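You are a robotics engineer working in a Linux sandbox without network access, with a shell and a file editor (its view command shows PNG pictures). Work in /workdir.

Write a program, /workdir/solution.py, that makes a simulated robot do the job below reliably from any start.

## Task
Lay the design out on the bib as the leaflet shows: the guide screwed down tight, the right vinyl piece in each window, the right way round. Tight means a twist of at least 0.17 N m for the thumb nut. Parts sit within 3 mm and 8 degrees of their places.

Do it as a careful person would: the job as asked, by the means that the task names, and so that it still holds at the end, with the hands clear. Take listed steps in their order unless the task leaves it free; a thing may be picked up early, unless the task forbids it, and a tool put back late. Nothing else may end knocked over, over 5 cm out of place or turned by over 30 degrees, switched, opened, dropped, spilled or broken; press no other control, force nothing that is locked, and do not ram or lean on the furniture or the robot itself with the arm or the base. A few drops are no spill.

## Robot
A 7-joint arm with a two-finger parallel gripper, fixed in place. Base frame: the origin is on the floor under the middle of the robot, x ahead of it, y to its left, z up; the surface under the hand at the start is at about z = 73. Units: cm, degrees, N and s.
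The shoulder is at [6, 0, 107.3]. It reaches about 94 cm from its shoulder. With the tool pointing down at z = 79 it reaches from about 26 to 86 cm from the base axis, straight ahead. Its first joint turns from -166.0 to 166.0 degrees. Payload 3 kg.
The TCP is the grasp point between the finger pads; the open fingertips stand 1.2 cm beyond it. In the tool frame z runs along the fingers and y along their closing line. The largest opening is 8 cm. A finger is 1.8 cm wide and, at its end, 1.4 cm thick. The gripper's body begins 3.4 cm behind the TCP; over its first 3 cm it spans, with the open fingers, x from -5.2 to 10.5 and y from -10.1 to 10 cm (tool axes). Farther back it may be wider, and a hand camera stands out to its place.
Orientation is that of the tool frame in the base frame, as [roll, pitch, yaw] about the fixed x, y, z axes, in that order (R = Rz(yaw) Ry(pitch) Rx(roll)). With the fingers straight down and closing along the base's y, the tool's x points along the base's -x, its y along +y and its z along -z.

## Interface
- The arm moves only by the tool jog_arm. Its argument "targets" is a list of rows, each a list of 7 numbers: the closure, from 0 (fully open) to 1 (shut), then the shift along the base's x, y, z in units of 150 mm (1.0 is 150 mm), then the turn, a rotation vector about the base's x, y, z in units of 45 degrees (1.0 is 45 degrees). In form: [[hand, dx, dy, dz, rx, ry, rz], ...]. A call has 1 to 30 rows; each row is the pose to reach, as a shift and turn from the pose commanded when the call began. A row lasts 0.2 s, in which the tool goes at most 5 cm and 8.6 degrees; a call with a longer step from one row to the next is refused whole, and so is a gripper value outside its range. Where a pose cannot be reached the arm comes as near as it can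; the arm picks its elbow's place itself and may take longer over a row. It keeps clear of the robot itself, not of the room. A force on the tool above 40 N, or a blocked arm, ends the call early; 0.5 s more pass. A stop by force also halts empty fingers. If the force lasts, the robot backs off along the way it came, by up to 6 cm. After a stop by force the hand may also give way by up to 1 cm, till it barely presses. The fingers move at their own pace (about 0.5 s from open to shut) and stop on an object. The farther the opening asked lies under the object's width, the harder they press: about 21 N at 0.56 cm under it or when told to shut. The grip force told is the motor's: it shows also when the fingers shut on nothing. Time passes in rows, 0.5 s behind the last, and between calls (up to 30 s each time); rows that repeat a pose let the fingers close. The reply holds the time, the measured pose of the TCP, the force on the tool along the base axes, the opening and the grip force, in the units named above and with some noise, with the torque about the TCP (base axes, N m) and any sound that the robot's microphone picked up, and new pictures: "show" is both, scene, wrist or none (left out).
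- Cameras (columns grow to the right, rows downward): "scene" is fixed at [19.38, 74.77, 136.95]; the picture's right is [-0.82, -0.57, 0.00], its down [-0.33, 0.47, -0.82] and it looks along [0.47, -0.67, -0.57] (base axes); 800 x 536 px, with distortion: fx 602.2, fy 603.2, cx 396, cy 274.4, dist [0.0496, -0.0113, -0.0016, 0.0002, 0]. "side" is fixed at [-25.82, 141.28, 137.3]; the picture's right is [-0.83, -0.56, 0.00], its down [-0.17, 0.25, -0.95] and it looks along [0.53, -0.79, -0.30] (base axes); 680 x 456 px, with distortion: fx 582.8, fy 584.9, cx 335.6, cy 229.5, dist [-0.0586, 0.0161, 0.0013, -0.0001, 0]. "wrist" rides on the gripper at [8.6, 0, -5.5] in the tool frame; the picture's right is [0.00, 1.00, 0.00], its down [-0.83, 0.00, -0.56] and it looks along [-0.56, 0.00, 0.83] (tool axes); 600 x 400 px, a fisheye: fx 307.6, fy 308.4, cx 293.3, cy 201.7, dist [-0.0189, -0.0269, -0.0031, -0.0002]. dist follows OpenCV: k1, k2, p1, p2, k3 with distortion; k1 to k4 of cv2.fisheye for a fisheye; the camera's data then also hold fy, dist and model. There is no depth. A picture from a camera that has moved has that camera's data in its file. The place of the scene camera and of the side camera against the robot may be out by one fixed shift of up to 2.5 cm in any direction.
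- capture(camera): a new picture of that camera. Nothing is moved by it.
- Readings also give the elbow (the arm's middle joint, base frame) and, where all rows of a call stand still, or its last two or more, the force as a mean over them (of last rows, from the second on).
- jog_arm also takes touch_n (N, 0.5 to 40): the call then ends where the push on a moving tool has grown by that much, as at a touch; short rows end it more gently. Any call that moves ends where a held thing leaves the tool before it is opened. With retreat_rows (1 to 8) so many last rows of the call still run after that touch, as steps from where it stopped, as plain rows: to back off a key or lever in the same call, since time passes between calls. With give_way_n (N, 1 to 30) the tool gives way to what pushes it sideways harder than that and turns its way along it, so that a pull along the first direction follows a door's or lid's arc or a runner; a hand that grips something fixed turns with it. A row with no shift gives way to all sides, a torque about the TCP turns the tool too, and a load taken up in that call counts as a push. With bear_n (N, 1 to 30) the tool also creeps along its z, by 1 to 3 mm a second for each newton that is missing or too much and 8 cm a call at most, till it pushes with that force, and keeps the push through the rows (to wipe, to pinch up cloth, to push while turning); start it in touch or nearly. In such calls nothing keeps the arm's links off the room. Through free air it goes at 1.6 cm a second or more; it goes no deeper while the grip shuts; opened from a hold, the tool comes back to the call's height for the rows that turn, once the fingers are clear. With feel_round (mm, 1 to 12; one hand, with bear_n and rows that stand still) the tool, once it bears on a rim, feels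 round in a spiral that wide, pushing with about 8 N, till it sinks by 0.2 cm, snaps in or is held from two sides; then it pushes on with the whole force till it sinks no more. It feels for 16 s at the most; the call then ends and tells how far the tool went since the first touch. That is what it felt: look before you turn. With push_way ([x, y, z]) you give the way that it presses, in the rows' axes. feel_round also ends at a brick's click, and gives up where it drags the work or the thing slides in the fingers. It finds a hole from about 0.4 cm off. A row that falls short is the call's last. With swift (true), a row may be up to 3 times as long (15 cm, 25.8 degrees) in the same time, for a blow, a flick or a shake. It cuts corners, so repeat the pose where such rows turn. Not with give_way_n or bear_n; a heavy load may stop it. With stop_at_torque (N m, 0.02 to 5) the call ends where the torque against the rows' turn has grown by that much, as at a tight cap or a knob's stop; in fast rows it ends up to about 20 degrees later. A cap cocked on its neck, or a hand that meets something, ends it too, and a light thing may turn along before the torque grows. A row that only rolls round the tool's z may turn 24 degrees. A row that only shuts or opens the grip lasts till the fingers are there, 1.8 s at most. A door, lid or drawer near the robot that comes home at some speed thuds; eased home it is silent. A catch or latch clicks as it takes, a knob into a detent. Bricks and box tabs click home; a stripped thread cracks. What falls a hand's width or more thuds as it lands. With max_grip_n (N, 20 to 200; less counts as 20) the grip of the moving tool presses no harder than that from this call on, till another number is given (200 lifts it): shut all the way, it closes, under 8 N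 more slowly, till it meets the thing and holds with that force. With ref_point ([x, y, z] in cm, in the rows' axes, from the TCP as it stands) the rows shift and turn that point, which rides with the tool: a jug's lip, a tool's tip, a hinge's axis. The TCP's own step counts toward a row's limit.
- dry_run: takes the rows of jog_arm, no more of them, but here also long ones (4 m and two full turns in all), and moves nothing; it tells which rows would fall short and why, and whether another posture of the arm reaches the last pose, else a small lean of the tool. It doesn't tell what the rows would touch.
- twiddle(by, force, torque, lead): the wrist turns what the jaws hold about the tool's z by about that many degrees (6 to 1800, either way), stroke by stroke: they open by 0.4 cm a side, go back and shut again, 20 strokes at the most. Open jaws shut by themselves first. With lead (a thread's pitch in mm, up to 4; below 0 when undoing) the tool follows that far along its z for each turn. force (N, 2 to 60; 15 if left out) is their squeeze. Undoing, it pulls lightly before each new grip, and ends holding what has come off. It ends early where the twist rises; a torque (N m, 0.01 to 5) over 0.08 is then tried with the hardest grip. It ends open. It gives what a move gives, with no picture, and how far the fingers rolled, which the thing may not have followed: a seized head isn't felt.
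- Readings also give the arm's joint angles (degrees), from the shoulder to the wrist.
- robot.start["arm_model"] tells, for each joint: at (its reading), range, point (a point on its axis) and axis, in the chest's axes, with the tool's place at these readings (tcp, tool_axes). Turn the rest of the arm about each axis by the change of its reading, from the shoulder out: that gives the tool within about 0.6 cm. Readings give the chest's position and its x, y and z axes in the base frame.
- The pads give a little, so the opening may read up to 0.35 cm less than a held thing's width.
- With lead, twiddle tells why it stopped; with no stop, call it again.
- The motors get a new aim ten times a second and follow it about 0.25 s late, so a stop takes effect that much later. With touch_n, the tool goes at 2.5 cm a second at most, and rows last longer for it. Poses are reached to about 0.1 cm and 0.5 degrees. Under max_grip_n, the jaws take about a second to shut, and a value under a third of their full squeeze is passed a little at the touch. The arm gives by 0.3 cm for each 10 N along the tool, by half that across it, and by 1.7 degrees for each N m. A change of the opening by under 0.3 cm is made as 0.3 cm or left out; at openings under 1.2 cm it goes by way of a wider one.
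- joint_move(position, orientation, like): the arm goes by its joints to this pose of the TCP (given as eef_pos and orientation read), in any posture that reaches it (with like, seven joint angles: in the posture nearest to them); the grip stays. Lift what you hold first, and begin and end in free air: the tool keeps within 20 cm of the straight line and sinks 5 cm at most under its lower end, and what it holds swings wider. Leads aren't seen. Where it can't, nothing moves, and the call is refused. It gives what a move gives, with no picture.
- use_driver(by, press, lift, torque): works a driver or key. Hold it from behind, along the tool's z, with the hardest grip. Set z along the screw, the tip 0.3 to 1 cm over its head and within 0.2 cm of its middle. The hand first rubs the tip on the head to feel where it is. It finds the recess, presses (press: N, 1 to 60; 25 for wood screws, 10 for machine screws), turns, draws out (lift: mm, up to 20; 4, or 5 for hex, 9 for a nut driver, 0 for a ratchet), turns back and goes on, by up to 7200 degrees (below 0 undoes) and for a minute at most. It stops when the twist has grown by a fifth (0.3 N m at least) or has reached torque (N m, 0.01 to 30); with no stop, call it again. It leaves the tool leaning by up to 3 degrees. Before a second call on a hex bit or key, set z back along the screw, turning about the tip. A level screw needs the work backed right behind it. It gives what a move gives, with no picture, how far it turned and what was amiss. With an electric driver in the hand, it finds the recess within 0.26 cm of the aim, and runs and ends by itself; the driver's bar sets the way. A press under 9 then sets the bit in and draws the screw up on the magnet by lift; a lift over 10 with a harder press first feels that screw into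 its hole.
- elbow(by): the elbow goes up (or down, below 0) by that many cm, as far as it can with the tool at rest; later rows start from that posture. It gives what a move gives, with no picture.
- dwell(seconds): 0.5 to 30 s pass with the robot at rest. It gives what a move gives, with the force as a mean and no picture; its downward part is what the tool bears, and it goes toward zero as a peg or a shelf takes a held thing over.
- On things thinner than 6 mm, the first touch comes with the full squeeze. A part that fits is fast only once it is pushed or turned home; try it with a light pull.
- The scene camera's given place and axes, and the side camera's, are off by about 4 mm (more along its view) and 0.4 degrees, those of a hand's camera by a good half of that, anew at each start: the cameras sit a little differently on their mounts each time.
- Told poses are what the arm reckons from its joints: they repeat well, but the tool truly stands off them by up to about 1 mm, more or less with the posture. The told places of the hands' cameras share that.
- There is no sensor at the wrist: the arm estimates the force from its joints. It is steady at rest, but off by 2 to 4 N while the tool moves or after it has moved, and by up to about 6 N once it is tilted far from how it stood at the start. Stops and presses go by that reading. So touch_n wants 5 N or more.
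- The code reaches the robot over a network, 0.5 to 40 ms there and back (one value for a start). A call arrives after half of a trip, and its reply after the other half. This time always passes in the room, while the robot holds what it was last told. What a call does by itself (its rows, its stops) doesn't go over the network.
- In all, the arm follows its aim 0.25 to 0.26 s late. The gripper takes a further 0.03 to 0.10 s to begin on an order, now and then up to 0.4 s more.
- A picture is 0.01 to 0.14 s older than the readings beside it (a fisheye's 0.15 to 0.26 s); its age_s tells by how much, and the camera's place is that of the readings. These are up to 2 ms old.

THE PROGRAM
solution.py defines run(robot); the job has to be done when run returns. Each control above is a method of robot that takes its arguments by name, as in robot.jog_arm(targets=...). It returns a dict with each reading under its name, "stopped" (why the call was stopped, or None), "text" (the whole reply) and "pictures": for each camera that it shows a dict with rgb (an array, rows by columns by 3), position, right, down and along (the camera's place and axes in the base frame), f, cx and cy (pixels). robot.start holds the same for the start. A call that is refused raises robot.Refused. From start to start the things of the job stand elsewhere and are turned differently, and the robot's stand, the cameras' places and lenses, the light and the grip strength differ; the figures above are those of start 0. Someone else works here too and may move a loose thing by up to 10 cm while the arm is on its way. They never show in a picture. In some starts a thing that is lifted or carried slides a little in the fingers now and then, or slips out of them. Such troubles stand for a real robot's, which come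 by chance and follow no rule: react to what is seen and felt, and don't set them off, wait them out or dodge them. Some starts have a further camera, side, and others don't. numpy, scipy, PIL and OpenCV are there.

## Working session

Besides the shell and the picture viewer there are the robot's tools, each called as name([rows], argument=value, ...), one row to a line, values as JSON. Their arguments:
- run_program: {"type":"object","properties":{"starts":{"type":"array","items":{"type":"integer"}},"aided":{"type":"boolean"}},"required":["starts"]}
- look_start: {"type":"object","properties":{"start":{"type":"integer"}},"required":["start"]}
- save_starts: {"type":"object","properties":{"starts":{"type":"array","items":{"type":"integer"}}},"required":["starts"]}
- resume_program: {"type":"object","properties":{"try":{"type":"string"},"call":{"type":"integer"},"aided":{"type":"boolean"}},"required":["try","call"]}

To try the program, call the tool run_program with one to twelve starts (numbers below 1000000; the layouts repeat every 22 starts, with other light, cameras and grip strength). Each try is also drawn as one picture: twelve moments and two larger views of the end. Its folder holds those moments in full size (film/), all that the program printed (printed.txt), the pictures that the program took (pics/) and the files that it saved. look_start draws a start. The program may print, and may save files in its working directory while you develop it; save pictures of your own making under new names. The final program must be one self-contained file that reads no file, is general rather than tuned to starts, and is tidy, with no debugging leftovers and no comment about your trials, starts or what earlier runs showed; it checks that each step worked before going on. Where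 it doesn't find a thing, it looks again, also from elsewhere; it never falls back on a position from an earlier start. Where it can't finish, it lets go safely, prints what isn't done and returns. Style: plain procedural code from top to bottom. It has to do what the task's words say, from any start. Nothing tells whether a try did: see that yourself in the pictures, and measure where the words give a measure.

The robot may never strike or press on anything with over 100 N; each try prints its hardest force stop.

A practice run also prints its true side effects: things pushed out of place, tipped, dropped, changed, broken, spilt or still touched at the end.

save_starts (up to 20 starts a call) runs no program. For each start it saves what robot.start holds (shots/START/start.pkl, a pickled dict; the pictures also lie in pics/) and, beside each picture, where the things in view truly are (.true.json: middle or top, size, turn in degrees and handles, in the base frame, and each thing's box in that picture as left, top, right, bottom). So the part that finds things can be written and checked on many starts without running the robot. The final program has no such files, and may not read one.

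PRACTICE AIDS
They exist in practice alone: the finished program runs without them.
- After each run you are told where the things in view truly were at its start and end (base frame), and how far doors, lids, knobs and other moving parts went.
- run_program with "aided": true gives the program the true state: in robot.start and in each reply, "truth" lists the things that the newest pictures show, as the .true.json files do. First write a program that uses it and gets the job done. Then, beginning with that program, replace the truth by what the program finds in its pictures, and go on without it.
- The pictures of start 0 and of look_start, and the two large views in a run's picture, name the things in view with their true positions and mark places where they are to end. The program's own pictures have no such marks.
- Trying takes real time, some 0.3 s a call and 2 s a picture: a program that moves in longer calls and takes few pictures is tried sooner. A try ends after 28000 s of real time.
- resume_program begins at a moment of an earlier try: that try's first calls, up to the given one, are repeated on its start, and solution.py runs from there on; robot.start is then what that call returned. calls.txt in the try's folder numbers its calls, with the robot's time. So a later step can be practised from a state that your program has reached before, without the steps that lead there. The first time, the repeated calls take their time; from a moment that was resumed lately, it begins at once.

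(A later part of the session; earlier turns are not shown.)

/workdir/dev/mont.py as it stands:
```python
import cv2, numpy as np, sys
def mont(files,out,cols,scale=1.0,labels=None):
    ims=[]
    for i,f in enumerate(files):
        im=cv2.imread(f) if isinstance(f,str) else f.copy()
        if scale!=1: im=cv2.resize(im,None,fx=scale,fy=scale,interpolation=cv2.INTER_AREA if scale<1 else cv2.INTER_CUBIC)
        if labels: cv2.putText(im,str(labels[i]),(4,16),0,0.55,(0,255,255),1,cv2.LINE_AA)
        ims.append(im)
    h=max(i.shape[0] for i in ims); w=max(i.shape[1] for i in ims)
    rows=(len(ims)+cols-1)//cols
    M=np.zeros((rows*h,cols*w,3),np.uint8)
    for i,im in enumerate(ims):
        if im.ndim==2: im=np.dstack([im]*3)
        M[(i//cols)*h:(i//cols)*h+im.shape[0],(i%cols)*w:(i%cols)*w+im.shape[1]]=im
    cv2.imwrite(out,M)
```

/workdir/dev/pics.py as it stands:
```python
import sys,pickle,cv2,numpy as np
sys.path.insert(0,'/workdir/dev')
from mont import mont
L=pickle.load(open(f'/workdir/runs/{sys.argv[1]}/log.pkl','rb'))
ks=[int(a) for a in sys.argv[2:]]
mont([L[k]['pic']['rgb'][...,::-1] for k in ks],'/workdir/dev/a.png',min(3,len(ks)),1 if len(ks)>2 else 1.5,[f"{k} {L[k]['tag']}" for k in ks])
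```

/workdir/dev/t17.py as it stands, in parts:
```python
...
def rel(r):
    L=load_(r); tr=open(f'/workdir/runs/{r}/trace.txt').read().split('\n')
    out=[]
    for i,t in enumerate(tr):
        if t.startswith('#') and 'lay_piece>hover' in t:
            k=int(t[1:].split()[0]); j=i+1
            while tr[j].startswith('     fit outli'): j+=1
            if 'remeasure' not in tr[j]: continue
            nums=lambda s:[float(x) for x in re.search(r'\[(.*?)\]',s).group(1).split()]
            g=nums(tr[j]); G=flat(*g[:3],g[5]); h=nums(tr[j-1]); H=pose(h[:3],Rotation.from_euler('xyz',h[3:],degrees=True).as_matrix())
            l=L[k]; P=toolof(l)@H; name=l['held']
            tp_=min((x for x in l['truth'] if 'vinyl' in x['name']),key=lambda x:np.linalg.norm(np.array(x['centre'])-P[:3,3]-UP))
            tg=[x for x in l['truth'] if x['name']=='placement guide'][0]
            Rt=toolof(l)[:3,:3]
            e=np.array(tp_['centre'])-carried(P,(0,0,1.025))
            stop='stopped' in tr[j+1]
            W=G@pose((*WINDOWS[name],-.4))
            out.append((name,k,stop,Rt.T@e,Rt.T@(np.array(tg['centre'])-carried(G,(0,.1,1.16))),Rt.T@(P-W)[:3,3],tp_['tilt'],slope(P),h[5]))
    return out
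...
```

View /workdir/dev/a.png

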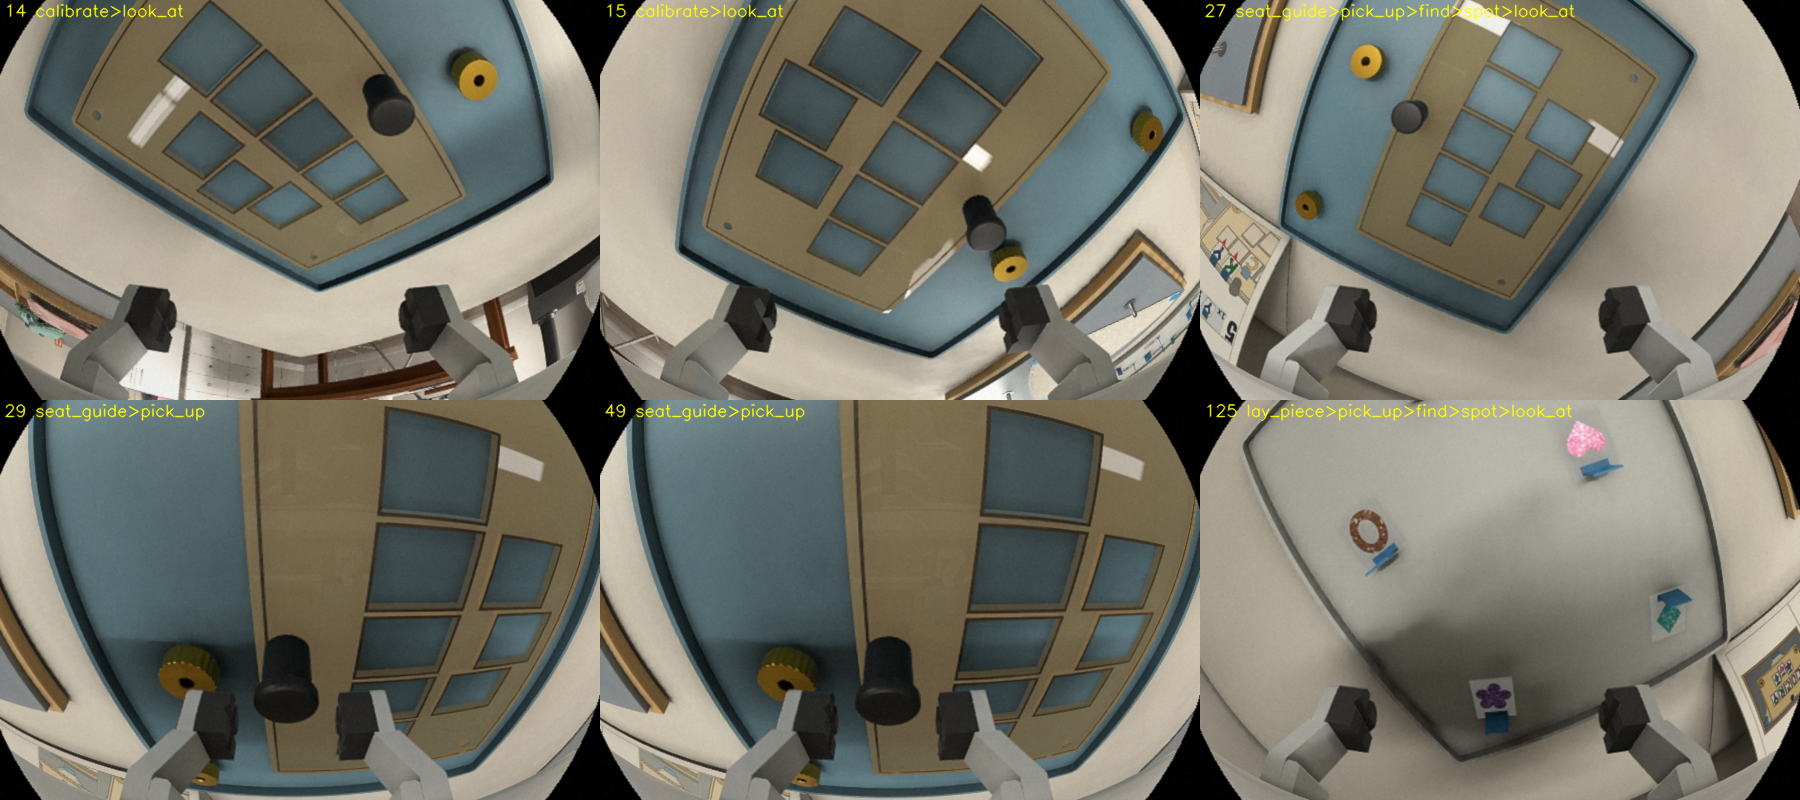

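```bash
cd /workdir && f(){ sed -n "/^#$2 /,/^#$3 /p" runs/033_start$1/trace.txt | grep -v '!!' | cut -c1-150 | awk '/check_hold 1/{n++; if(n>1) next} !/check_hold 1/{n=0} {print}' | sed 's/lay_piece>//; s/  */ /g'; }; f 110 53 63; echo; f 116 53 62;  python dev/pics.py 033_start110 54 56 58 59 60 62; cp dev/a.png dev/b.png; python dev/pics.py 033_start116 54 56 57 58 59 60
```

```text
#53 call 238 pick_up [ 80.06 -34.53 78.33 -179.8 -27.1 36.9 ] w 0.91 q3 -8.9
 fit piece measure 1 q 0.88 [ 81.61 -35.55 73.65 0.76 0.91 38.32] d [-0. 0.03 0.16] [0.78 0.8 1.04]
 fit piece pick_up 2 q 0.91 [ 81.63 -35.53 73.66 0.31 0.11 38.16] d [0.01 0.05 0.18] [ 0.91 -0.11 0.89]
 creep DOWN [-0.03 0. -0.01] [ 0.13 -0.02 0.08] [-1.96, -1.11, 0.29]
#54 call 243 pick_up>check_hold [ 80.14 -34.52 77.49 -179.9 -27.1 38.2 ] w 0.02 q3 -8.5
 fit piece check_hold 1 q 0.96 [ -0.59 1.74 2.37 -179.71 -28.58 0.99] d [-0.04 -0.01 0.05] [ 0.39 -1.48 1.09]
#55 call 248 put>check_hold [ 72.93 11.18 80.12 179.2 -28.4 -90.6 ] w 0.02 q3 -1.2
 fit piece check_hold 1 q 0.92 [ -0.56 1.73 2.34 -178.93 -28.87 1.33] d [ 0.03 -0.01 -0.03] [ 0.69 -0.27 0.72]
 creep [-0.04 -0.03 0.04] [ 0.12 0.04 -0.17] [1.2, 1.15, -0.02]
#56 call 250 put>check_hold [ 72.96 11.2 78.58 178. -28.7 -89.5 ] w 0.02 q3 -1.1
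 fit piece check_hold 1 q 0.90 [ -0.54 1.72 2.32 -178.6 -29.46 1.31] d [ 0.03 -0. -0.02] [ 0.3 -0.59 0.15]
 fit guide remeasure_guide 1 q 0.97 [ 69.1 3.45 75.75 -0.01 0.06 -91.43] d [-0.01 -0. -0.06] [0.06 0.01 0.03]
 creep [ 0.09 -0.01 -0.01] [-0.19 0.04 -0.3 ] [0.78, -0.11, 0.89]
 creep DOWN STOP [0.05 0.01 0.3 ] [ 0.31 -0.12 0.3 ] None
 creep [ 0.03 0.01 -0.02] [ 0.31 -0.12 0.3 ] [1.97, 1.72, -0.03]
#57 call 254 put>check_hold [ 73.02 11.28 78.41 177.8 -29.1 -88.9 ] w 0.02 q3 -1.3
 fit piece check_hold 1 q 0.85 [ -0.52 1.71 2.3 -178.1 -29.22 1.6 ] d [ 0.02 -0.01 -0.02] [0.43 0.25 0.53]
 fit guide remeasure_guide 1 q 0.96 [ 69.12 3.47 75.74 -0.02 0.09 -91.39] d [ 0.01 0.01 -0.01] [0.09 0.01 0.04]
 creep [-0.03 0.04 0.02] [-0.37 -0.15 -0.52] [1.21, 1.29, 1.4]
 creep DOWN STOP [ 0.01 -0.04 0.36] [-0.17 0.2 -0.11] None
 creep [ 0.03 0.03 -0.01] [-0.17 0.11 -0.07] [2.82, 0.79, 0.06]
#58 call 258 put>check_hold [ 73.04 11.32 78.37 176.8 -29.3 -88.5 ] w 0.02 q3 -1.1
 fit piece check_hold 1 q 0.81 [ -0.5 1.71 2.28 -177.61 -29.2 1.76] d [ 0.02 -0.01 -0.02] [0.43 0.03 0.4 ]
 fit guide remeasure_guide 1 q 0.96 [ 69.11 3.47 75.78 -0.02 0.07 -91.45] d [-0.01 0. 0.03] [ 0.07 0.02 -0.06]
 creep [-0.01 -0.03 0.09] [ 0.18 -0.18 0.31] [2.11, -0.16, 2.1]
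 creep DOWN STOP [-0.01 -0. 0.73] [ 0.28 -0.09 0.26] None
 creep [-0.01 -0. -0.01] [-0.22 -0.02 -0.19] [1.33, 1.67, 0.37]
#59 call 262 put>check_hold [ 73.01 11.29 78.35 176.3 -29.3 -88.3 ] w 0.02 q3 -1.0
 fit piece check_hold 1 q 0.90 [ -0.52 1.72 2.29 -177.63 -30.02 1.29] d [-0.02 0.01 0.01] [ 0.01 -0.82 -0.48]
 fit guide remeasure_guide 1 q 0.96 [ 69.1 3.47 75.75 -0.02 0.06 -91.45] d [-0.01 0.01 -0.02] [ 0.06 0.02 -0. ]
 creep [ 0.05 -0.06 0. ] [ 0.03 -0.16 -0.31] [-0.04, -0.11, -0.49]
 creep DOWN STOP [ 0.02 -0.02 0.39] [0.22 0.28 0.24] None
 creep [ 0.01 -0.01 -0.03] [0.22 0.28 0.24] [-0.05, 0.76, 1.75]
#60 call 266 put>check_hold [ 73.03 11.3 78.32 176.2 -29.7 -88.2 ] w 0.02 q3 -1.1
 fit piece check_hold 1 q 0.87 [ -0.52 1.72 2.29 -177.73 -30.09 1.34] d [-0. -0. 0.] [-0.09 -0.06 -0. ]
 fit guide remeasure_guide 1 q 0.95 [ 69.13 3.47 75.75 -0.02 0.09 -91.4 ] d [ 0.03 -0. -0. ] [0.09 0.02 0.05]
 creep [ 0.02 -0.01 -0. ] [-0.4 -0.35 -0.35] [1.35, 0.23, 1.22]
 creep DOWN [ 0.09 -0.02 0.38] [ 0.2 -0.25 0.09] [0.03, -0.54, 7.32]
 creep [-0.04 -0.02 -0.41] [-0.21 0.18 0.04] [5.33, 0.75, -1.58]
#61 call 270 put>check_hold [ 73. 11.29 77.94 176.4 -30.2 -88.4 ] w 0.02 q3 -1.3
 fit piece check_hold 1 q 0.92 [ -0.52 1.68 2.32 -177.45 -30.01 1.2 ] d [-0. -0.04 0.02] [0.25 0.08 0. ]
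 fit guide remeasure_guide 1 q 0.95 [ 69.11 3.45 75.75 -0.02 0.06 -91.47] d [-0.02 -0.02 0.01] [ 0.06 0.02 -0.07]
 creep [0.01 0.03 0. ] [ 0.21 -0.11 -0.21] [1.16, -0.11, 0.51]
 creep DOWN [0.06 0.04 0.36] [0.1 0.32 0.14] [2.34, 1.4, 3.94]
 creep [-0.06 -0.05 -0.3 ] [-0.09 -0.21 0.04] [4.62, -0.27, 2.5]
#62 call 274 put>check_hold [ 72.94 11.24 78.08 176.6 -30. -88.7 ] w 0.02 q3 -1.3
 fit piece check_hold 1 q 0.82 [ -0.49 1.7 2.28 -177.03 -30.24 1.92] d [ 0.03 0.02 -0.04] [ 0.36 -0.22 0.93]
 fit guide remeasure_guide 1 q 0.95 [ 69.08 3.47 75.77 -0.03 0.05 -91.51] d [-0.03 0.02 0.02] [ 0.05 0.03 -0.03]
 creep [-0.09 -0.13 -0.08] [-0.24 0.12 -0.01] [0.13, -2.56, -0.34]
 creep DOWN STOP [-0.03 -0.14 0.45] [-0.46 0.54 0.04] None
PRINT Mishap: the L does not go down into its place.
 creep DOWN [0.03 0.03 0.08] [-0.21 -0.17 0.26] [-1.7, -2.3, 0.19]
#63 call 289 pick_up>find>spot>look_at [ 78.11 -32.35 84.56 179.7 -5.1 -145.2 ] w 7.97 q3 -2.1

#53 call 238 pick_up [ 79.15 -13.99 77.97 179.9 -0.2 -109.2 ] w 0.96 q3 9.2
 fit piece measure 1 q 0.85 [ 80.74 -14.66 73.48 0.73 -2.01 72.18] d [-0.05 -0.07 0.06] [ 2.57 -0.07 1.33]
 fit piece pick_up 2 q 0.84 [ 80.75 -14.66 73.48 0.62 -1.87 72.05] d [-0.05 -0.07 0.06] [ 2.4 -0.13 1.19]
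 creep DOWN [ 0. 0.03 -0.1 ] [-0.25 0.19 0.15] [0.22, -1.3, 1.14]
#54 call 243 pick_up>check_hold [ 79.04 -14.12 76.94 179.9 -0.3 -107.8 ] w 0.03 q3 9.3
 fit piece check_hold 1 q 0.84 [ -0.04 -1.72 2.03 -179.75 1.28 -179.79] d [-0.06 0.03 0.09] [-0.34 -0.98 0.05]
#55 call 247 put>check_hold [ 57.15 16.09 79.68 -179.7 -1. 177.2 ] w 0.03 q3 -0.5
 fit piece check_hold 1 q 0.84 [ -0.04 -1.72 2.03 -179.69 1.19 -179.65] d [ 0. 0. -0.] [-0.06 0.09 0.14]
 creep [-0.07 -0.02 -0.01] [-0.01 -0.19 -0.26] [0.26, -0.58, -0.01]
#56 call 249 put>check_hold [ 57.14 16.09 78.16 -179.7 -1. 177.2 ] w 0.03 q3 -0.4
 fit piece check_hold 1 q 0.81 [ -0.04 -1.72 2.03 -179.68 1.08 -179.69] d [-0. -0. 0.] [-0.02 0.11 -0.04]
 fit guide remeasure_guide 1 q 0.92 [64.24 12.15 75.71 0.01 0.04 -3.01] d [0.01 0.03 0.01] [ 0.01 0.04 -0.13]
 creep [0.05 0.02 0.05] [ 0.01 -0.08 0.41] [-0.36, -0.75, 1.08]
 creep DOWN STOP [0. 0. 0.43] [-0. -0.38 -0.19] None
 creep [0.03 0.01 0.01] [-0.28 0.13 -0.19] [0.13, -0.97, -0.12]
#57 call 253 put>check_hold [ 57.26 16.17 78.19 -179.4 -1.2 177.1 ] w 0.03 q3 -0.6
 fit piece check_hold 1 q 0.79 [ -0.03 -1.71 2.02 -179.69 0.98 -179.7 ] d [ 0.01 0. -0.01] [ 0.01 0.1 -0.01]
 fit guide remeasure_guide 1 q 0.93 [64.23 12.13 75.74 0. 0.03 -3.01] d [-0.01 -0.02 0.03] [0. 0.03 0.01]
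 creep [-0.05 -0. -0.02] [0.14 0.14 0.1 ] [0.3, -0.13, -0.17]
 creep DOWN [ 0.04 -0.01 0.13] [0.04 0.14 0.09] [-0.78, 0.53, 3.07]
#58 call 258 lay_piece [ 56.97 16.1 79.97 179. 6.1 179.3 ] w 0.68 q3 -1.6
#59 call 262 inspect>look_at [ 56.11 16.71 82.82 180. -3.8 -64.3 ] w 8.0 q3 18.8
#60 call 264 inspect>look_at [ 59.57 15.1 82.79 179.9 -3.7 -164.3 ] w 8.0 q3 4.0
 fit guide remeasure_guide 2 q 0.92 [64.21 12.14 75.7 -0. 0.11 -3.08] d [-0.02 0. -0.03] [ 0.01 0.11 -0.07]
 fit piece measure 3 q 0.82 [57.24 14.42 75.45 0.54 -5.58 -1.66] d [ 0.11 -0. 0.15] [ 0.31 -5.6 1.45]
 LIES L False
PRINT Mishap: the L does not seem to lie in its window.
#61 call 269 inspect>look_at [ 54.79 15.22 82.71 179.9 -3.6 -19.3 ] w 8.0 q3 24.8
#62 call 271 inspect>look_at [ 58.39 16.54 82.73 179.9 -3.6 -119.1 ] w 8.0 q3 8.3
```

View /workdir/dev/b.png

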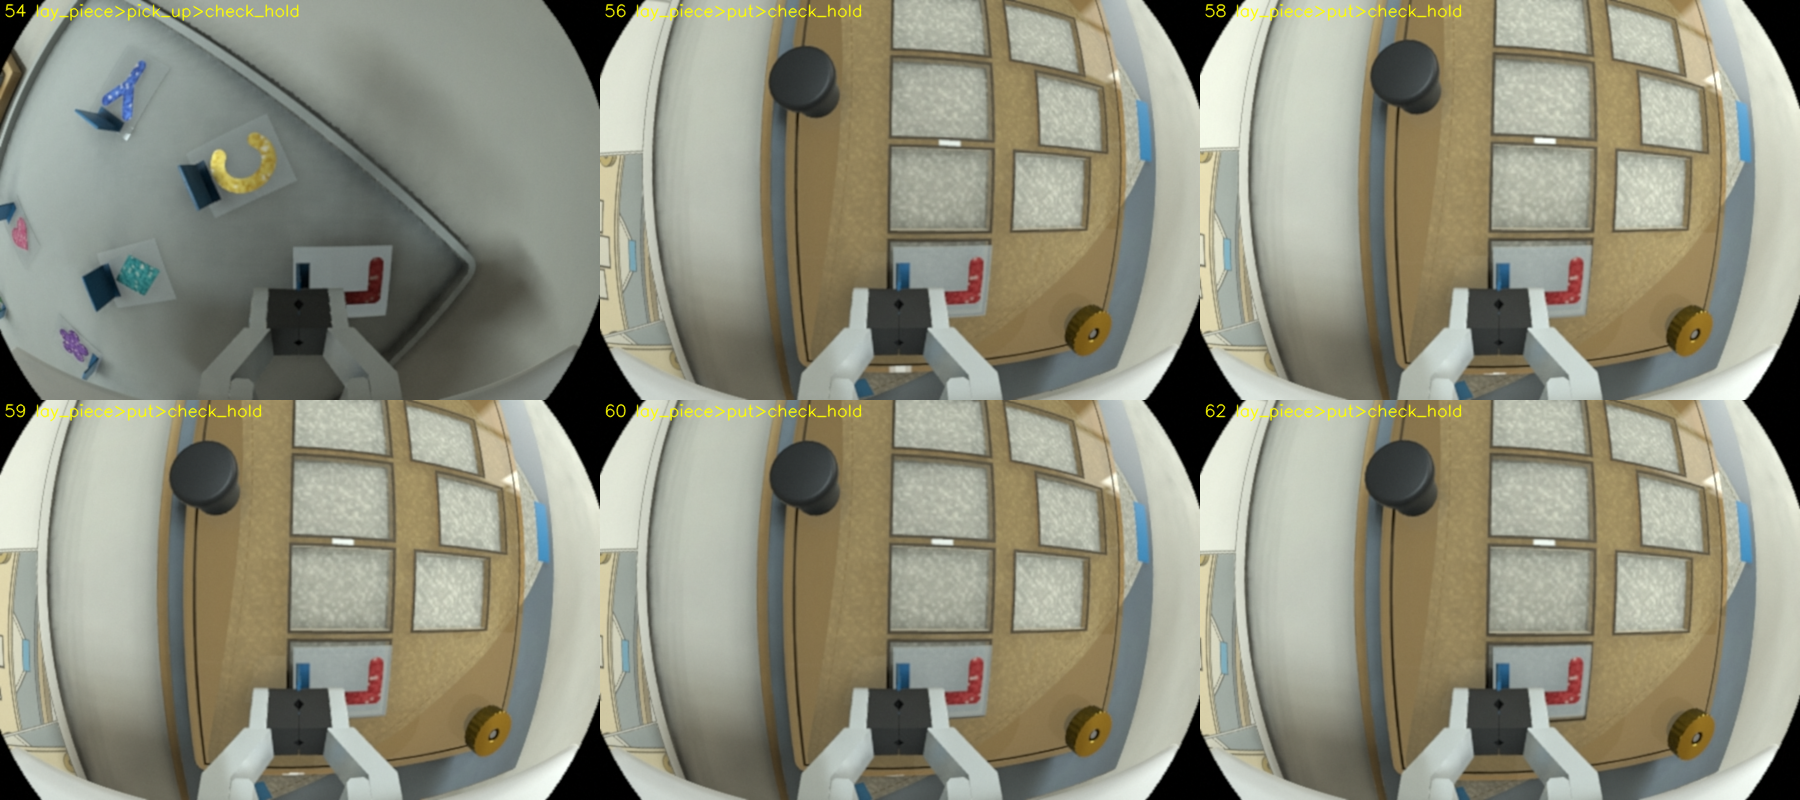

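View /workdir/dev/a.png

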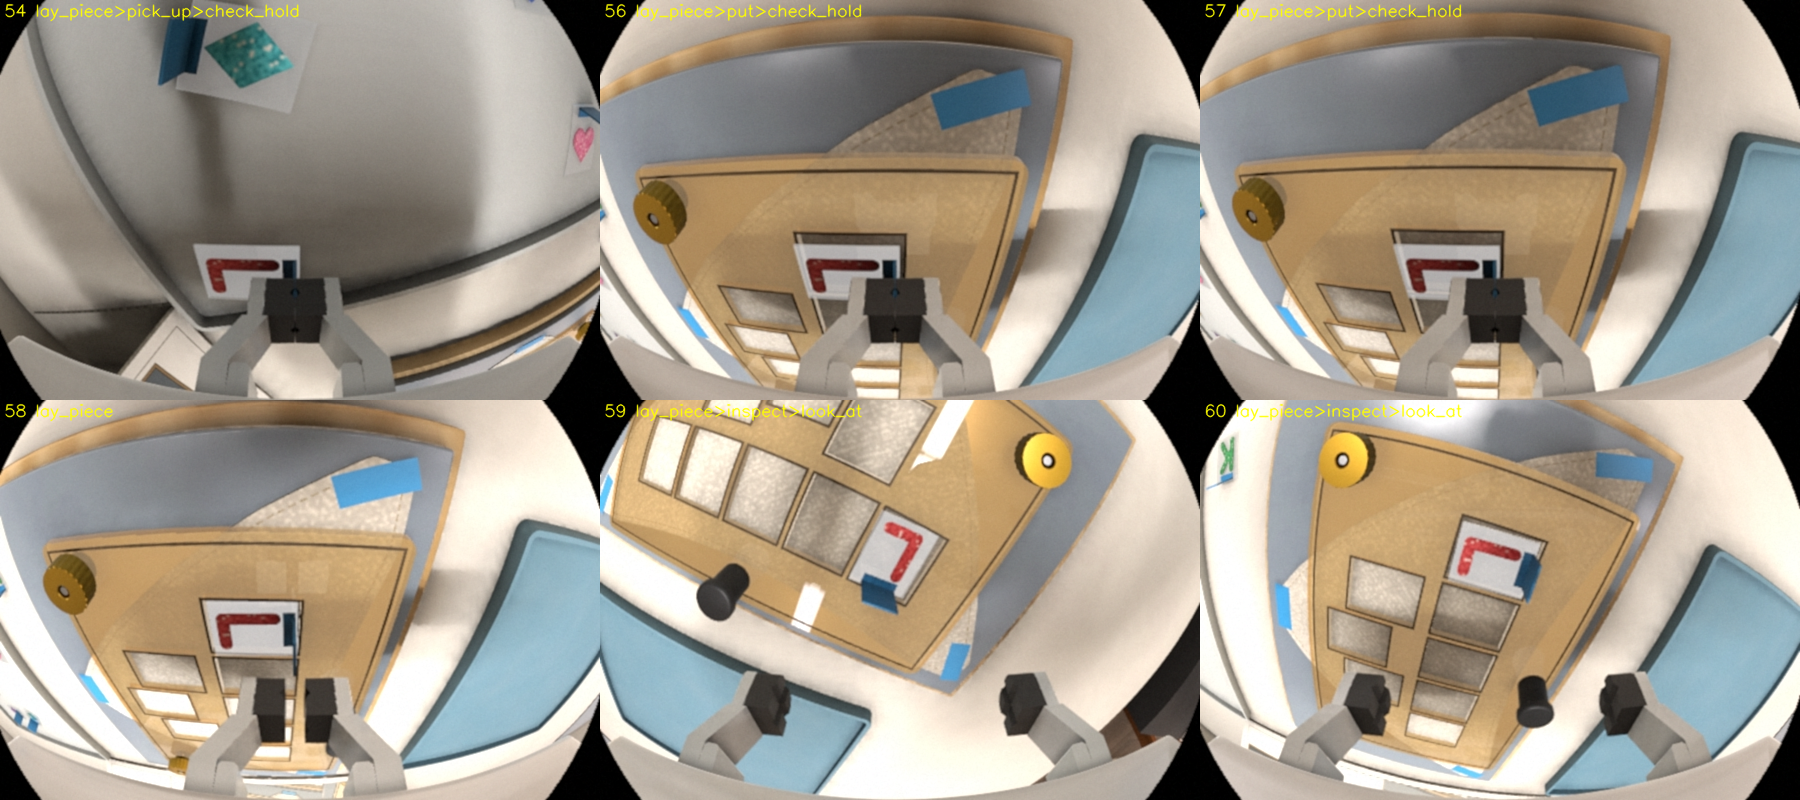

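```bash
cd /workdir && wc -l src/*.py && cat src/p1_geometry.py src/p2_things.py
```

```text
  128 src/p1_geometry.py
  169 src/p2_things.py
  105 src/p3_camera.py
  123 src/p4_finders.py
  215 src/p5_motion.py
  349 src/p6_steps.py
 1089 total
"""Lays the vinyl design out on the bib: guide on the studs, nuts tight, eight pieces in their windows.

Units are cm and degrees. A pose is a 4 x 4 matrix in the base frame.
"""
from functools import partial
from itertools import combinations, product
from types import SimpleNamespace

import cv2
import numpy as np
from scipy.ndimage import gaussian_filter1d, map_coordinates
from scipy.optimize import least_squares
from scipy.spatial.transform import Rotation

# The robot, from its description.
DESK = 73.0
SHOULDER = np.array([6.0, 0.0, 107.3])
WRIST_BACK, WRIST_ASIDE, WRIST_REACH = 21.0, 8.8, 71.3
WIND_MIDDLE, WIND_PLAY = 45.0, 152.0
DOWN = np.diag([-1.0, 1.0, -1.0])
UP = np.array([0.0, 0.0, 1.0])
HULL = np.array([*product((-3.3, -1.1, 1.1, 3.3), np.linspace(-10.2, 10.2, 11), (-3.6, -9.0)), (-5.2, -2, -5), (-5.2, 2, -5)]
                + [(x, y, z) for x, z in ((6.0, -6.0), (8.2, -3.4), (10.6, -4.8), (10.6, -8.0)) for y in (-1.8, 1.8)])
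FINGERTIPS = np.array([(0.0, -5.4, 1.2), (0.0, 0.0, 1.2), (0.0, 5.4, 1.2)])


class Trouble(Exception):
    """A step that did not work."""


# ---------------------------------------------------------------- poses

def pose(place, turn=np.eye(3)):
    matrix = np.eye(4)
    matrix[:3, :3], matrix[:3, 3] = turn, place
    return matrix


def rotation(vector):
    return Rotation.from_rotvec(vector, degrees=True).as_matrix()


def turn_between(a, b):
    """Rotation vector, in base axes, that takes pose a to pose b."""
    return Rotation.from_matrix(b[:3, :3] @ a[:3, :3].T).as_rotvec(degrees=True)


def flat(x, y, z, yaw=0.0):
    return pose((x, y, z), rotation(UP * yaw))


def shifted(matrix, by):
    return pose(matrix[:3, 3] + by, matrix[:3, :3])


def carried(matrix, points):
    return np.asarray(points, float) @ matrix[:3, :3].T + matrix[:3, 3]


def inverse(matrix):
    return np.linalg.inv(matrix)


def heading(vector):
    return np.degrees(np.arctan2(vector[1], vector[0]))


def wrapped(angle):
    return (angle + 180.0) % 360.0 - 180.0


def slope(matrix):
    return np.degrees(np.arccos(min(1.0, abs(matrix[2, 2]))))


def levelled(matrix):
    return flat(*matrix[:3, 3], heading(matrix[:3, 0]))


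def apart(a, b):
    return np.linalg.norm(a[:2, 3] - b[:2, 3])


def hand(yaw, pitch=0.0):
    """Fingers down, turned by yaw, then pitched about their closing line (above 0 lowers the camera)."""
    return rotation(UP * yaw) @ rotation((0.0, -pitch, 0.0)) @ DOWN


def outward(place):
    way = (place - SHOULDER) * (1, 1, 0)
    return way / np.linalg.norm(way)


def lean_and_yaw(tool):
    """The tool's lean (a rotation vector) and its yaw, counted the way that the last joint is wound."""
    axis = np.cross(-UP, tool[:3, 2])
    lean = axis / max(np.linalg.norm(axis), 1e-9) * slope(tool)
    middle = heading(outward(tool[:3, 3])) + WIND_MIDDLE
    return lean, middle + wrapped(heading(-rotation(-lean) @ tool[:3, 0]) - middle)


def stretch(tool):
    """How far the wrist would be beyond its reach, and how far the last joint is from its middle."""
    along = tool[:3, 2]
    flange = tool[:3, 3] - WRIST_BACK * along - SHOULDER
    aside = flange - (flange @ along) * along
    wind = np.degrees(np.arctan2(np.cross(aside, tool[:3, 0]) @ along, -aside @ tool[:3, 0]))
    return np.hypot(np.linalg.norm(aside) - WRIST_ASIDE, flange @ along) - WRIST_REACH, abs(wrapped(wind - WIND_MIDDLE))


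def within_reach(tool):
    """The pose, drawn toward the robot as far as is needed."""
    while stretch(tool)[0] > 0:
        tool = shifted(tool, -outward(tool[:3, 3]) * (stretch(tool)[0] + 0.05))
    return tool


def route(start, goal, step=4.5, turn=8.0):
    """Poses from start to goal that ease in and out and keep the last joint within its range."""
    (lean0, yaw0), (lean1, yaw1) = lean_and_yaw(start), lean_and_yaw(goal)
    way = goal[:3, 3] - start[:3, 3]
    angle = np.hypot(np.linalg.norm(lean1 - lean0), yaw1 - yaw0)
    count = int(np.ceil(max(np.linalg.norm(way) / step, angle / turn, 1e-6)))
    speeds = np.r_[0.3, 0.7, np.ones(count - 2), 0.7, 0.3] if count > 2 else np.ones(count)
    return [within_reach(pose(start[:3, 3] + way * part,
                              rotation(lean0 + (lean1 - lean0) * part) @ hand(yaw0 + (yaw1 - yaw0) * part)))
            for part in np.cumsum(speeds[:-1]) / speeds.sum()] + [goal]


# ---------------------------------------------------------------- the things, each in its own frame

FINGER = [np.array([(x, y, z) for x in (-1.1, 1.1) for y, z in corners]) for corners in (
    ((-0.08, 1.3), (1.55, 1.3), (1.7, -0.7), (-0.08, -0.7)), ((0.6, -0.4), (1.8, -0.2), (2.9, -2), (2.9, -3.7), (0.6, -3.7)))]
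GREY = np.ones(3) / 3
BLUE = np.array([-1.0, 0.0, 1.0])

# The guide's frame lies on its top face, with the knob toward +y.
WINDOWS = {'L': (-7.2, 1.9), 'U': (-3.6, 1.9), 'C': (0.0, 1.9), 'K': (3.6, 1.9), 'Y': (7.2, 1.9),
           'flower': (-3.6, -3.1), 'heart': (0.0, -4.3), 'diamond': (3.6, -3.1)}


def box(x, y, half_x, half_y):
    return np.array([(x - half_x, y - half_y), (x + half_x, y - half_y), (x + half_x, y + half_y), (x - half_x, y + half_y)])


def edge_row(start, end, out, tint, gap):
    """Edge points from start to end: place, direction, the way out of the tinted side (0 for a dark line), tint."""
    start, end = np.array(start, float), np.array(end, float)
    length = np.linalg.norm(end - start)
    count = max(1, round(length / gap))
    return np.array([(start + (end - start) * (k + 0.7) / (count + 0.4), (end - start) / length, out, tint)
                     for k in range(count)])


def edge_loop(corners, z, tint, gap, is_line=False):
    """Edge points round a level polygon whose corners run anticlockwise."""
    corners = np.c_[corners, np.full(len(corners), z)]
    return np.concatenate([edge_row(a, b, np.cross(b - a, UP) / np.linalg.norm(b - a) * (not is_line), tint, gap)
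                           for a, b in zip(corners, np.roll(corners, -1, 0))])


GUIDE_LINES = [box(x, y, 1.63, 2.03) for x, y in WINDOWS.values()] + [box(0, 0.1, 11.35, 7.45)]
GUIDE_EDGES = np.concatenate([edge_loop(line, 0, GREY, 0.6, is_line=True) for line in GUIDE_LINES])


def guide_outline(eye):
    return GUIDE_EDGES


def arc(x, y, half_x, half_y, start=0, end=360, count=25):
    angles = np.radians(np.linspace(start, end, count))
    return np.c_[x + half_x * np.cos(angles), y + half_y * np.sin(angles)]


# A piece's frame lies under the middle of its film, with the upright tab toward +y.
GLYPH_TOP = 0.14
FILM = np.array([(-1.51, -1.91, 0.0), (1.51, 1.91, 0.1)])
TAB_FOOT = np.array([(-0.89, 1.28, 0.12), (0.89, 1.8, 0.17)])
TAB = np.array([(-0.9, 1.69, 0.12), (0.9, 1.8, 2.05)])
TAB_HUE = 205
# Per piece: hue, saturation, and strokes as (pen radius, points); a pen radius of 0 fills a polygon.
GLYPHS = {
    'L': (0, 0.7, [(0.29, [(-0.52, 0.88), (-0.52, -1.28), (0.83, -1.28)])]),
    'U': (25, 0.8, [(0.29, [(-0.8, 0.88), *arc(0, -0.48, 0.8, 0.81, 180, 360), (0.8, 0.88)])]),
    'C': (44, 0.7, [(0.29, arc(0.11, -0.2, 0.95, 1.08, 50, 310))]),
    'K': (135, 0.55, [(0.29, [(-0.69, 0.88), (-0.69, -1.28)]), (0.29, [(0.69, 0.88), (-0.69, -0.5)]),
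                      (0.29, [(-0.21, 0.0), (0.78, -1.28)])]),
    'Y': (225, 0.6, [(0.29, [(-0.78, 0.88), (0, -0.3), (0.78, 0.88)]), (0.29, [(0, -0.3), (0, -1.28)])]),
    'flower': (271, 0.5, [(0.48, [petal, (0, -0.2)]) for petal in arc(0, -0.2, 0.84, 0.84, 45, 333, 5)]),
    'heart': (336, 0.45, [(0, [(0, -1.32), *arc(0.58, 0.09, 0.6, 0.6, -47, 164), *arc(-0.58, 0.09, 0.6, 0.6, 16, 227)])]),
    'diamond': (180, 0.6, [(0, [(0, 1.22), (-1.08, -0.2), (0, -1.62), (1.08, -0.2)])]),
}


def hue_tint(hue):
    """Weights of red, green and blue that tell a patch of this hue from a lighter grey."""
    return np.cos(np.radians(hue - np.array([0, 120, 240]))) - GREY


def glyph_mask(name, grain):
    """The glyph on a square 6 cm wide (rows along y, columns along x)."""
    mask = np.zeros((round(6 / grain) + 1,) * 2, np.uint8)
    for radius, points in GLYPHS[name][2]:
        points = np.rint((np.array(points) + 3) / grain).astype(np.int32)
        if radius:
            cv2.polylines(mask, [points], False, 1, round(2 * radius / grain))
        else:
            cv2.fillPoly(mask, [points], 1)
    return mask


def glyph_edges(name, grain=0.005):
    mask, edges = glyph_mask(name, grain), []
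    for contour in cv2.findContours(mask, cv2.RETR_LIST, cv2.CHAIN_APPROX_NONE)[0]:
        line = np.c_[contour[:, 0] * grain - 3, np.full(len(contour), GLYPH_TOP)]
        for back, point, ahead in zip(*(np.roll(line, k, 0)[::24] for k in (20, 0, -20))):
            way = (ahead - back) / (np.linalg.norm(ahead - back) + 1e-9)
            if len(line) > 100 and np.linalg.norm(np.cross(point - back, way)) < 0.025:
                edges.append((point, way, np.cross(UP, way), hue_tint(GLYPHS[name][0])))
    return np.array(edges)


GLYPH_EDGES = {name: glyph_edges(name) for name in GLYPHS}


def silhouette(block, eye, tint, gap):
    """Edge points along the outline of a block (two opposite corners) as seen from eye."""
    axes, rows = np.eye(3), []
    for along, a, b in ((0, 1, 2), (1, 2, 0), (2, 0, 1)):
        for end_a, end_b in ((0, 0), (0, 1), (1, 0), (1, 1)):
            corner = block[0, along] * axes[along] + block[end_a, a] * axes[a] + block[end_b, b] * axes[b]
            faces = (2 * end_a - 1) * axes[a], (2 * end_b - 1) * axes[b]
            length = block[1, along] - block[0, along]
            if length > 0.3 and (faces[0] @ (eye - corner) > 0) != (faces[1] @ (eye - corner) > 0):
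                rows.append(edge_row(corner, corner + length * axes[along], sum(faces), tint, gap))
    return np.concatenate(rows)


def behind(block, eye, points, margin):
    """Which points a block, grown by margin, hides from eye."""
    times = (block[:, None] + np.array([-margin, margin])[:, None, None] - eye) / (points - eye + 1e-9)
    return times.min(0).max(1) < np.minimum(times.max(0).min(1), 1)


def beside_tab(edges, eye):
    return edges[~behind(TAB, eye, edges[:, 0], 0.06)]


def glyph_outline(name, eye):
    return beside_tab(GLYPH_EDGES[name], eye)


def tab_outline(eye):
    foot, tab = silhouette(TAB_FOOT, eye, hue_tint(TAB_HUE), 0.15), silhouette(TAB, eye, hue_tint(TAB_HUE), 0.2)
    return np.concatenate([beside_tab(foot, eye), tab[tab[:, 0, 2] > 0.7]])


def piece_outline(name, eye):
    return np.concatenate([glyph_outline(name, eye), tab_outline(eye), beside_tab(silhouette(FILM, eye, 1.5 * GREY, 0.3), eye)])


# A nut's frame lies in the middle of its underside.
NUT_RADIUS, NUT_HUB, NUT_HEIGHT, NUT_HOLE, NUT_HUE = 1.21, 0.37, 1.36, 0.36, 42
NUT_TRAVEL = 0.63


def nut_outline(eye):
    near, far = (arc(0, 0, NUT_RADIUS, NUT_RADIUS, way - 80, way + 80, 17) for way in (heading(eye), heading(-eye)))
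    rims = [edge_loop(rim, z, tint, 9)[:-1]
            for rim, z, tint in ((near, NUT_HUB, -BLUE), (near, NUT_HEIGHT, GREY), (far, NUT_HEIGHT, -BLUE))]
    return np.concatenate(rims + [edge_loop(arc(0, 0, NUT_HOLE, NUT_HOLE, 0, 340, 18), NUT_HEIGHT, -GREY, 1)])


# The jig's frame lies in the middle of its underside, with the bib's point toward -y.
PAD_TOP, BIB_TOP, STUD_TOP = 2.2, 2.34, 4.1
PAD = box(0, 0, 15.07, 10.14)
HALF_BIB = np.array([(1.95, -8.58), (3.6, -7.2), (5.05, -5.8), (7.5, -3.1), (10.0, 0.05), (12.25, 3.35), (13.75, 5.75),
                     (12.9, 8.8), (11.0, 8.8), (8.0, 8.12), (5.0, 7.58), (1.5, 7.18)])
BIB = np.concatenate([HALF_BIB, HALF_BIB[::-1] * (-1, 1)])
CORNER_TAPE = np.array([(13.64, 5.87), (14.66, 8.69), (13.53, 9.1), (12.51, 6.28)])
TAPES = [box(0, -8.8, 1.7, 0.6), CORNER_TAPE, CORNER_TAPE[::-1] * (-1, 1)]
BIB_EDGES = edge_loop(BIB, BIB_TOP - 0.05, GREY - BLUE, 0.8)
JIG_EDGES = np.concatenate([edge_loop(PAD, PAD_TOP, BLUE, 1.0), *(edge_loop(tape, BIB_TOP, BLUE, 0.4) for tape in TAPES),
                            BIB_EDGES[(BIB_EDGES[:, 0, 1] > -8.3) & (abs(BIB_EDGES[:, 0, 0]) < 12.7)]])


def jig_outline(eye):
    return JIG_EDGES


# The leaflet's frame lies on its foot line, with x up its leaning face and z out of it.
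LEAFLET_WIDTH, LEAFLET_TURN = 42.0, rotation((0, -62.5, 0))


KNOB, KNOB_TOP, GUIDE_THICKNESS = np.array([0.0, 6.8, 0.0]), 2.72, 0.4
HOLES = [(-10.2, -5.8), (10.2, -5.8)]
SEAT = pose((0.0, 1.3, BIB_TOP + GUIDE_THICKNESS))
```

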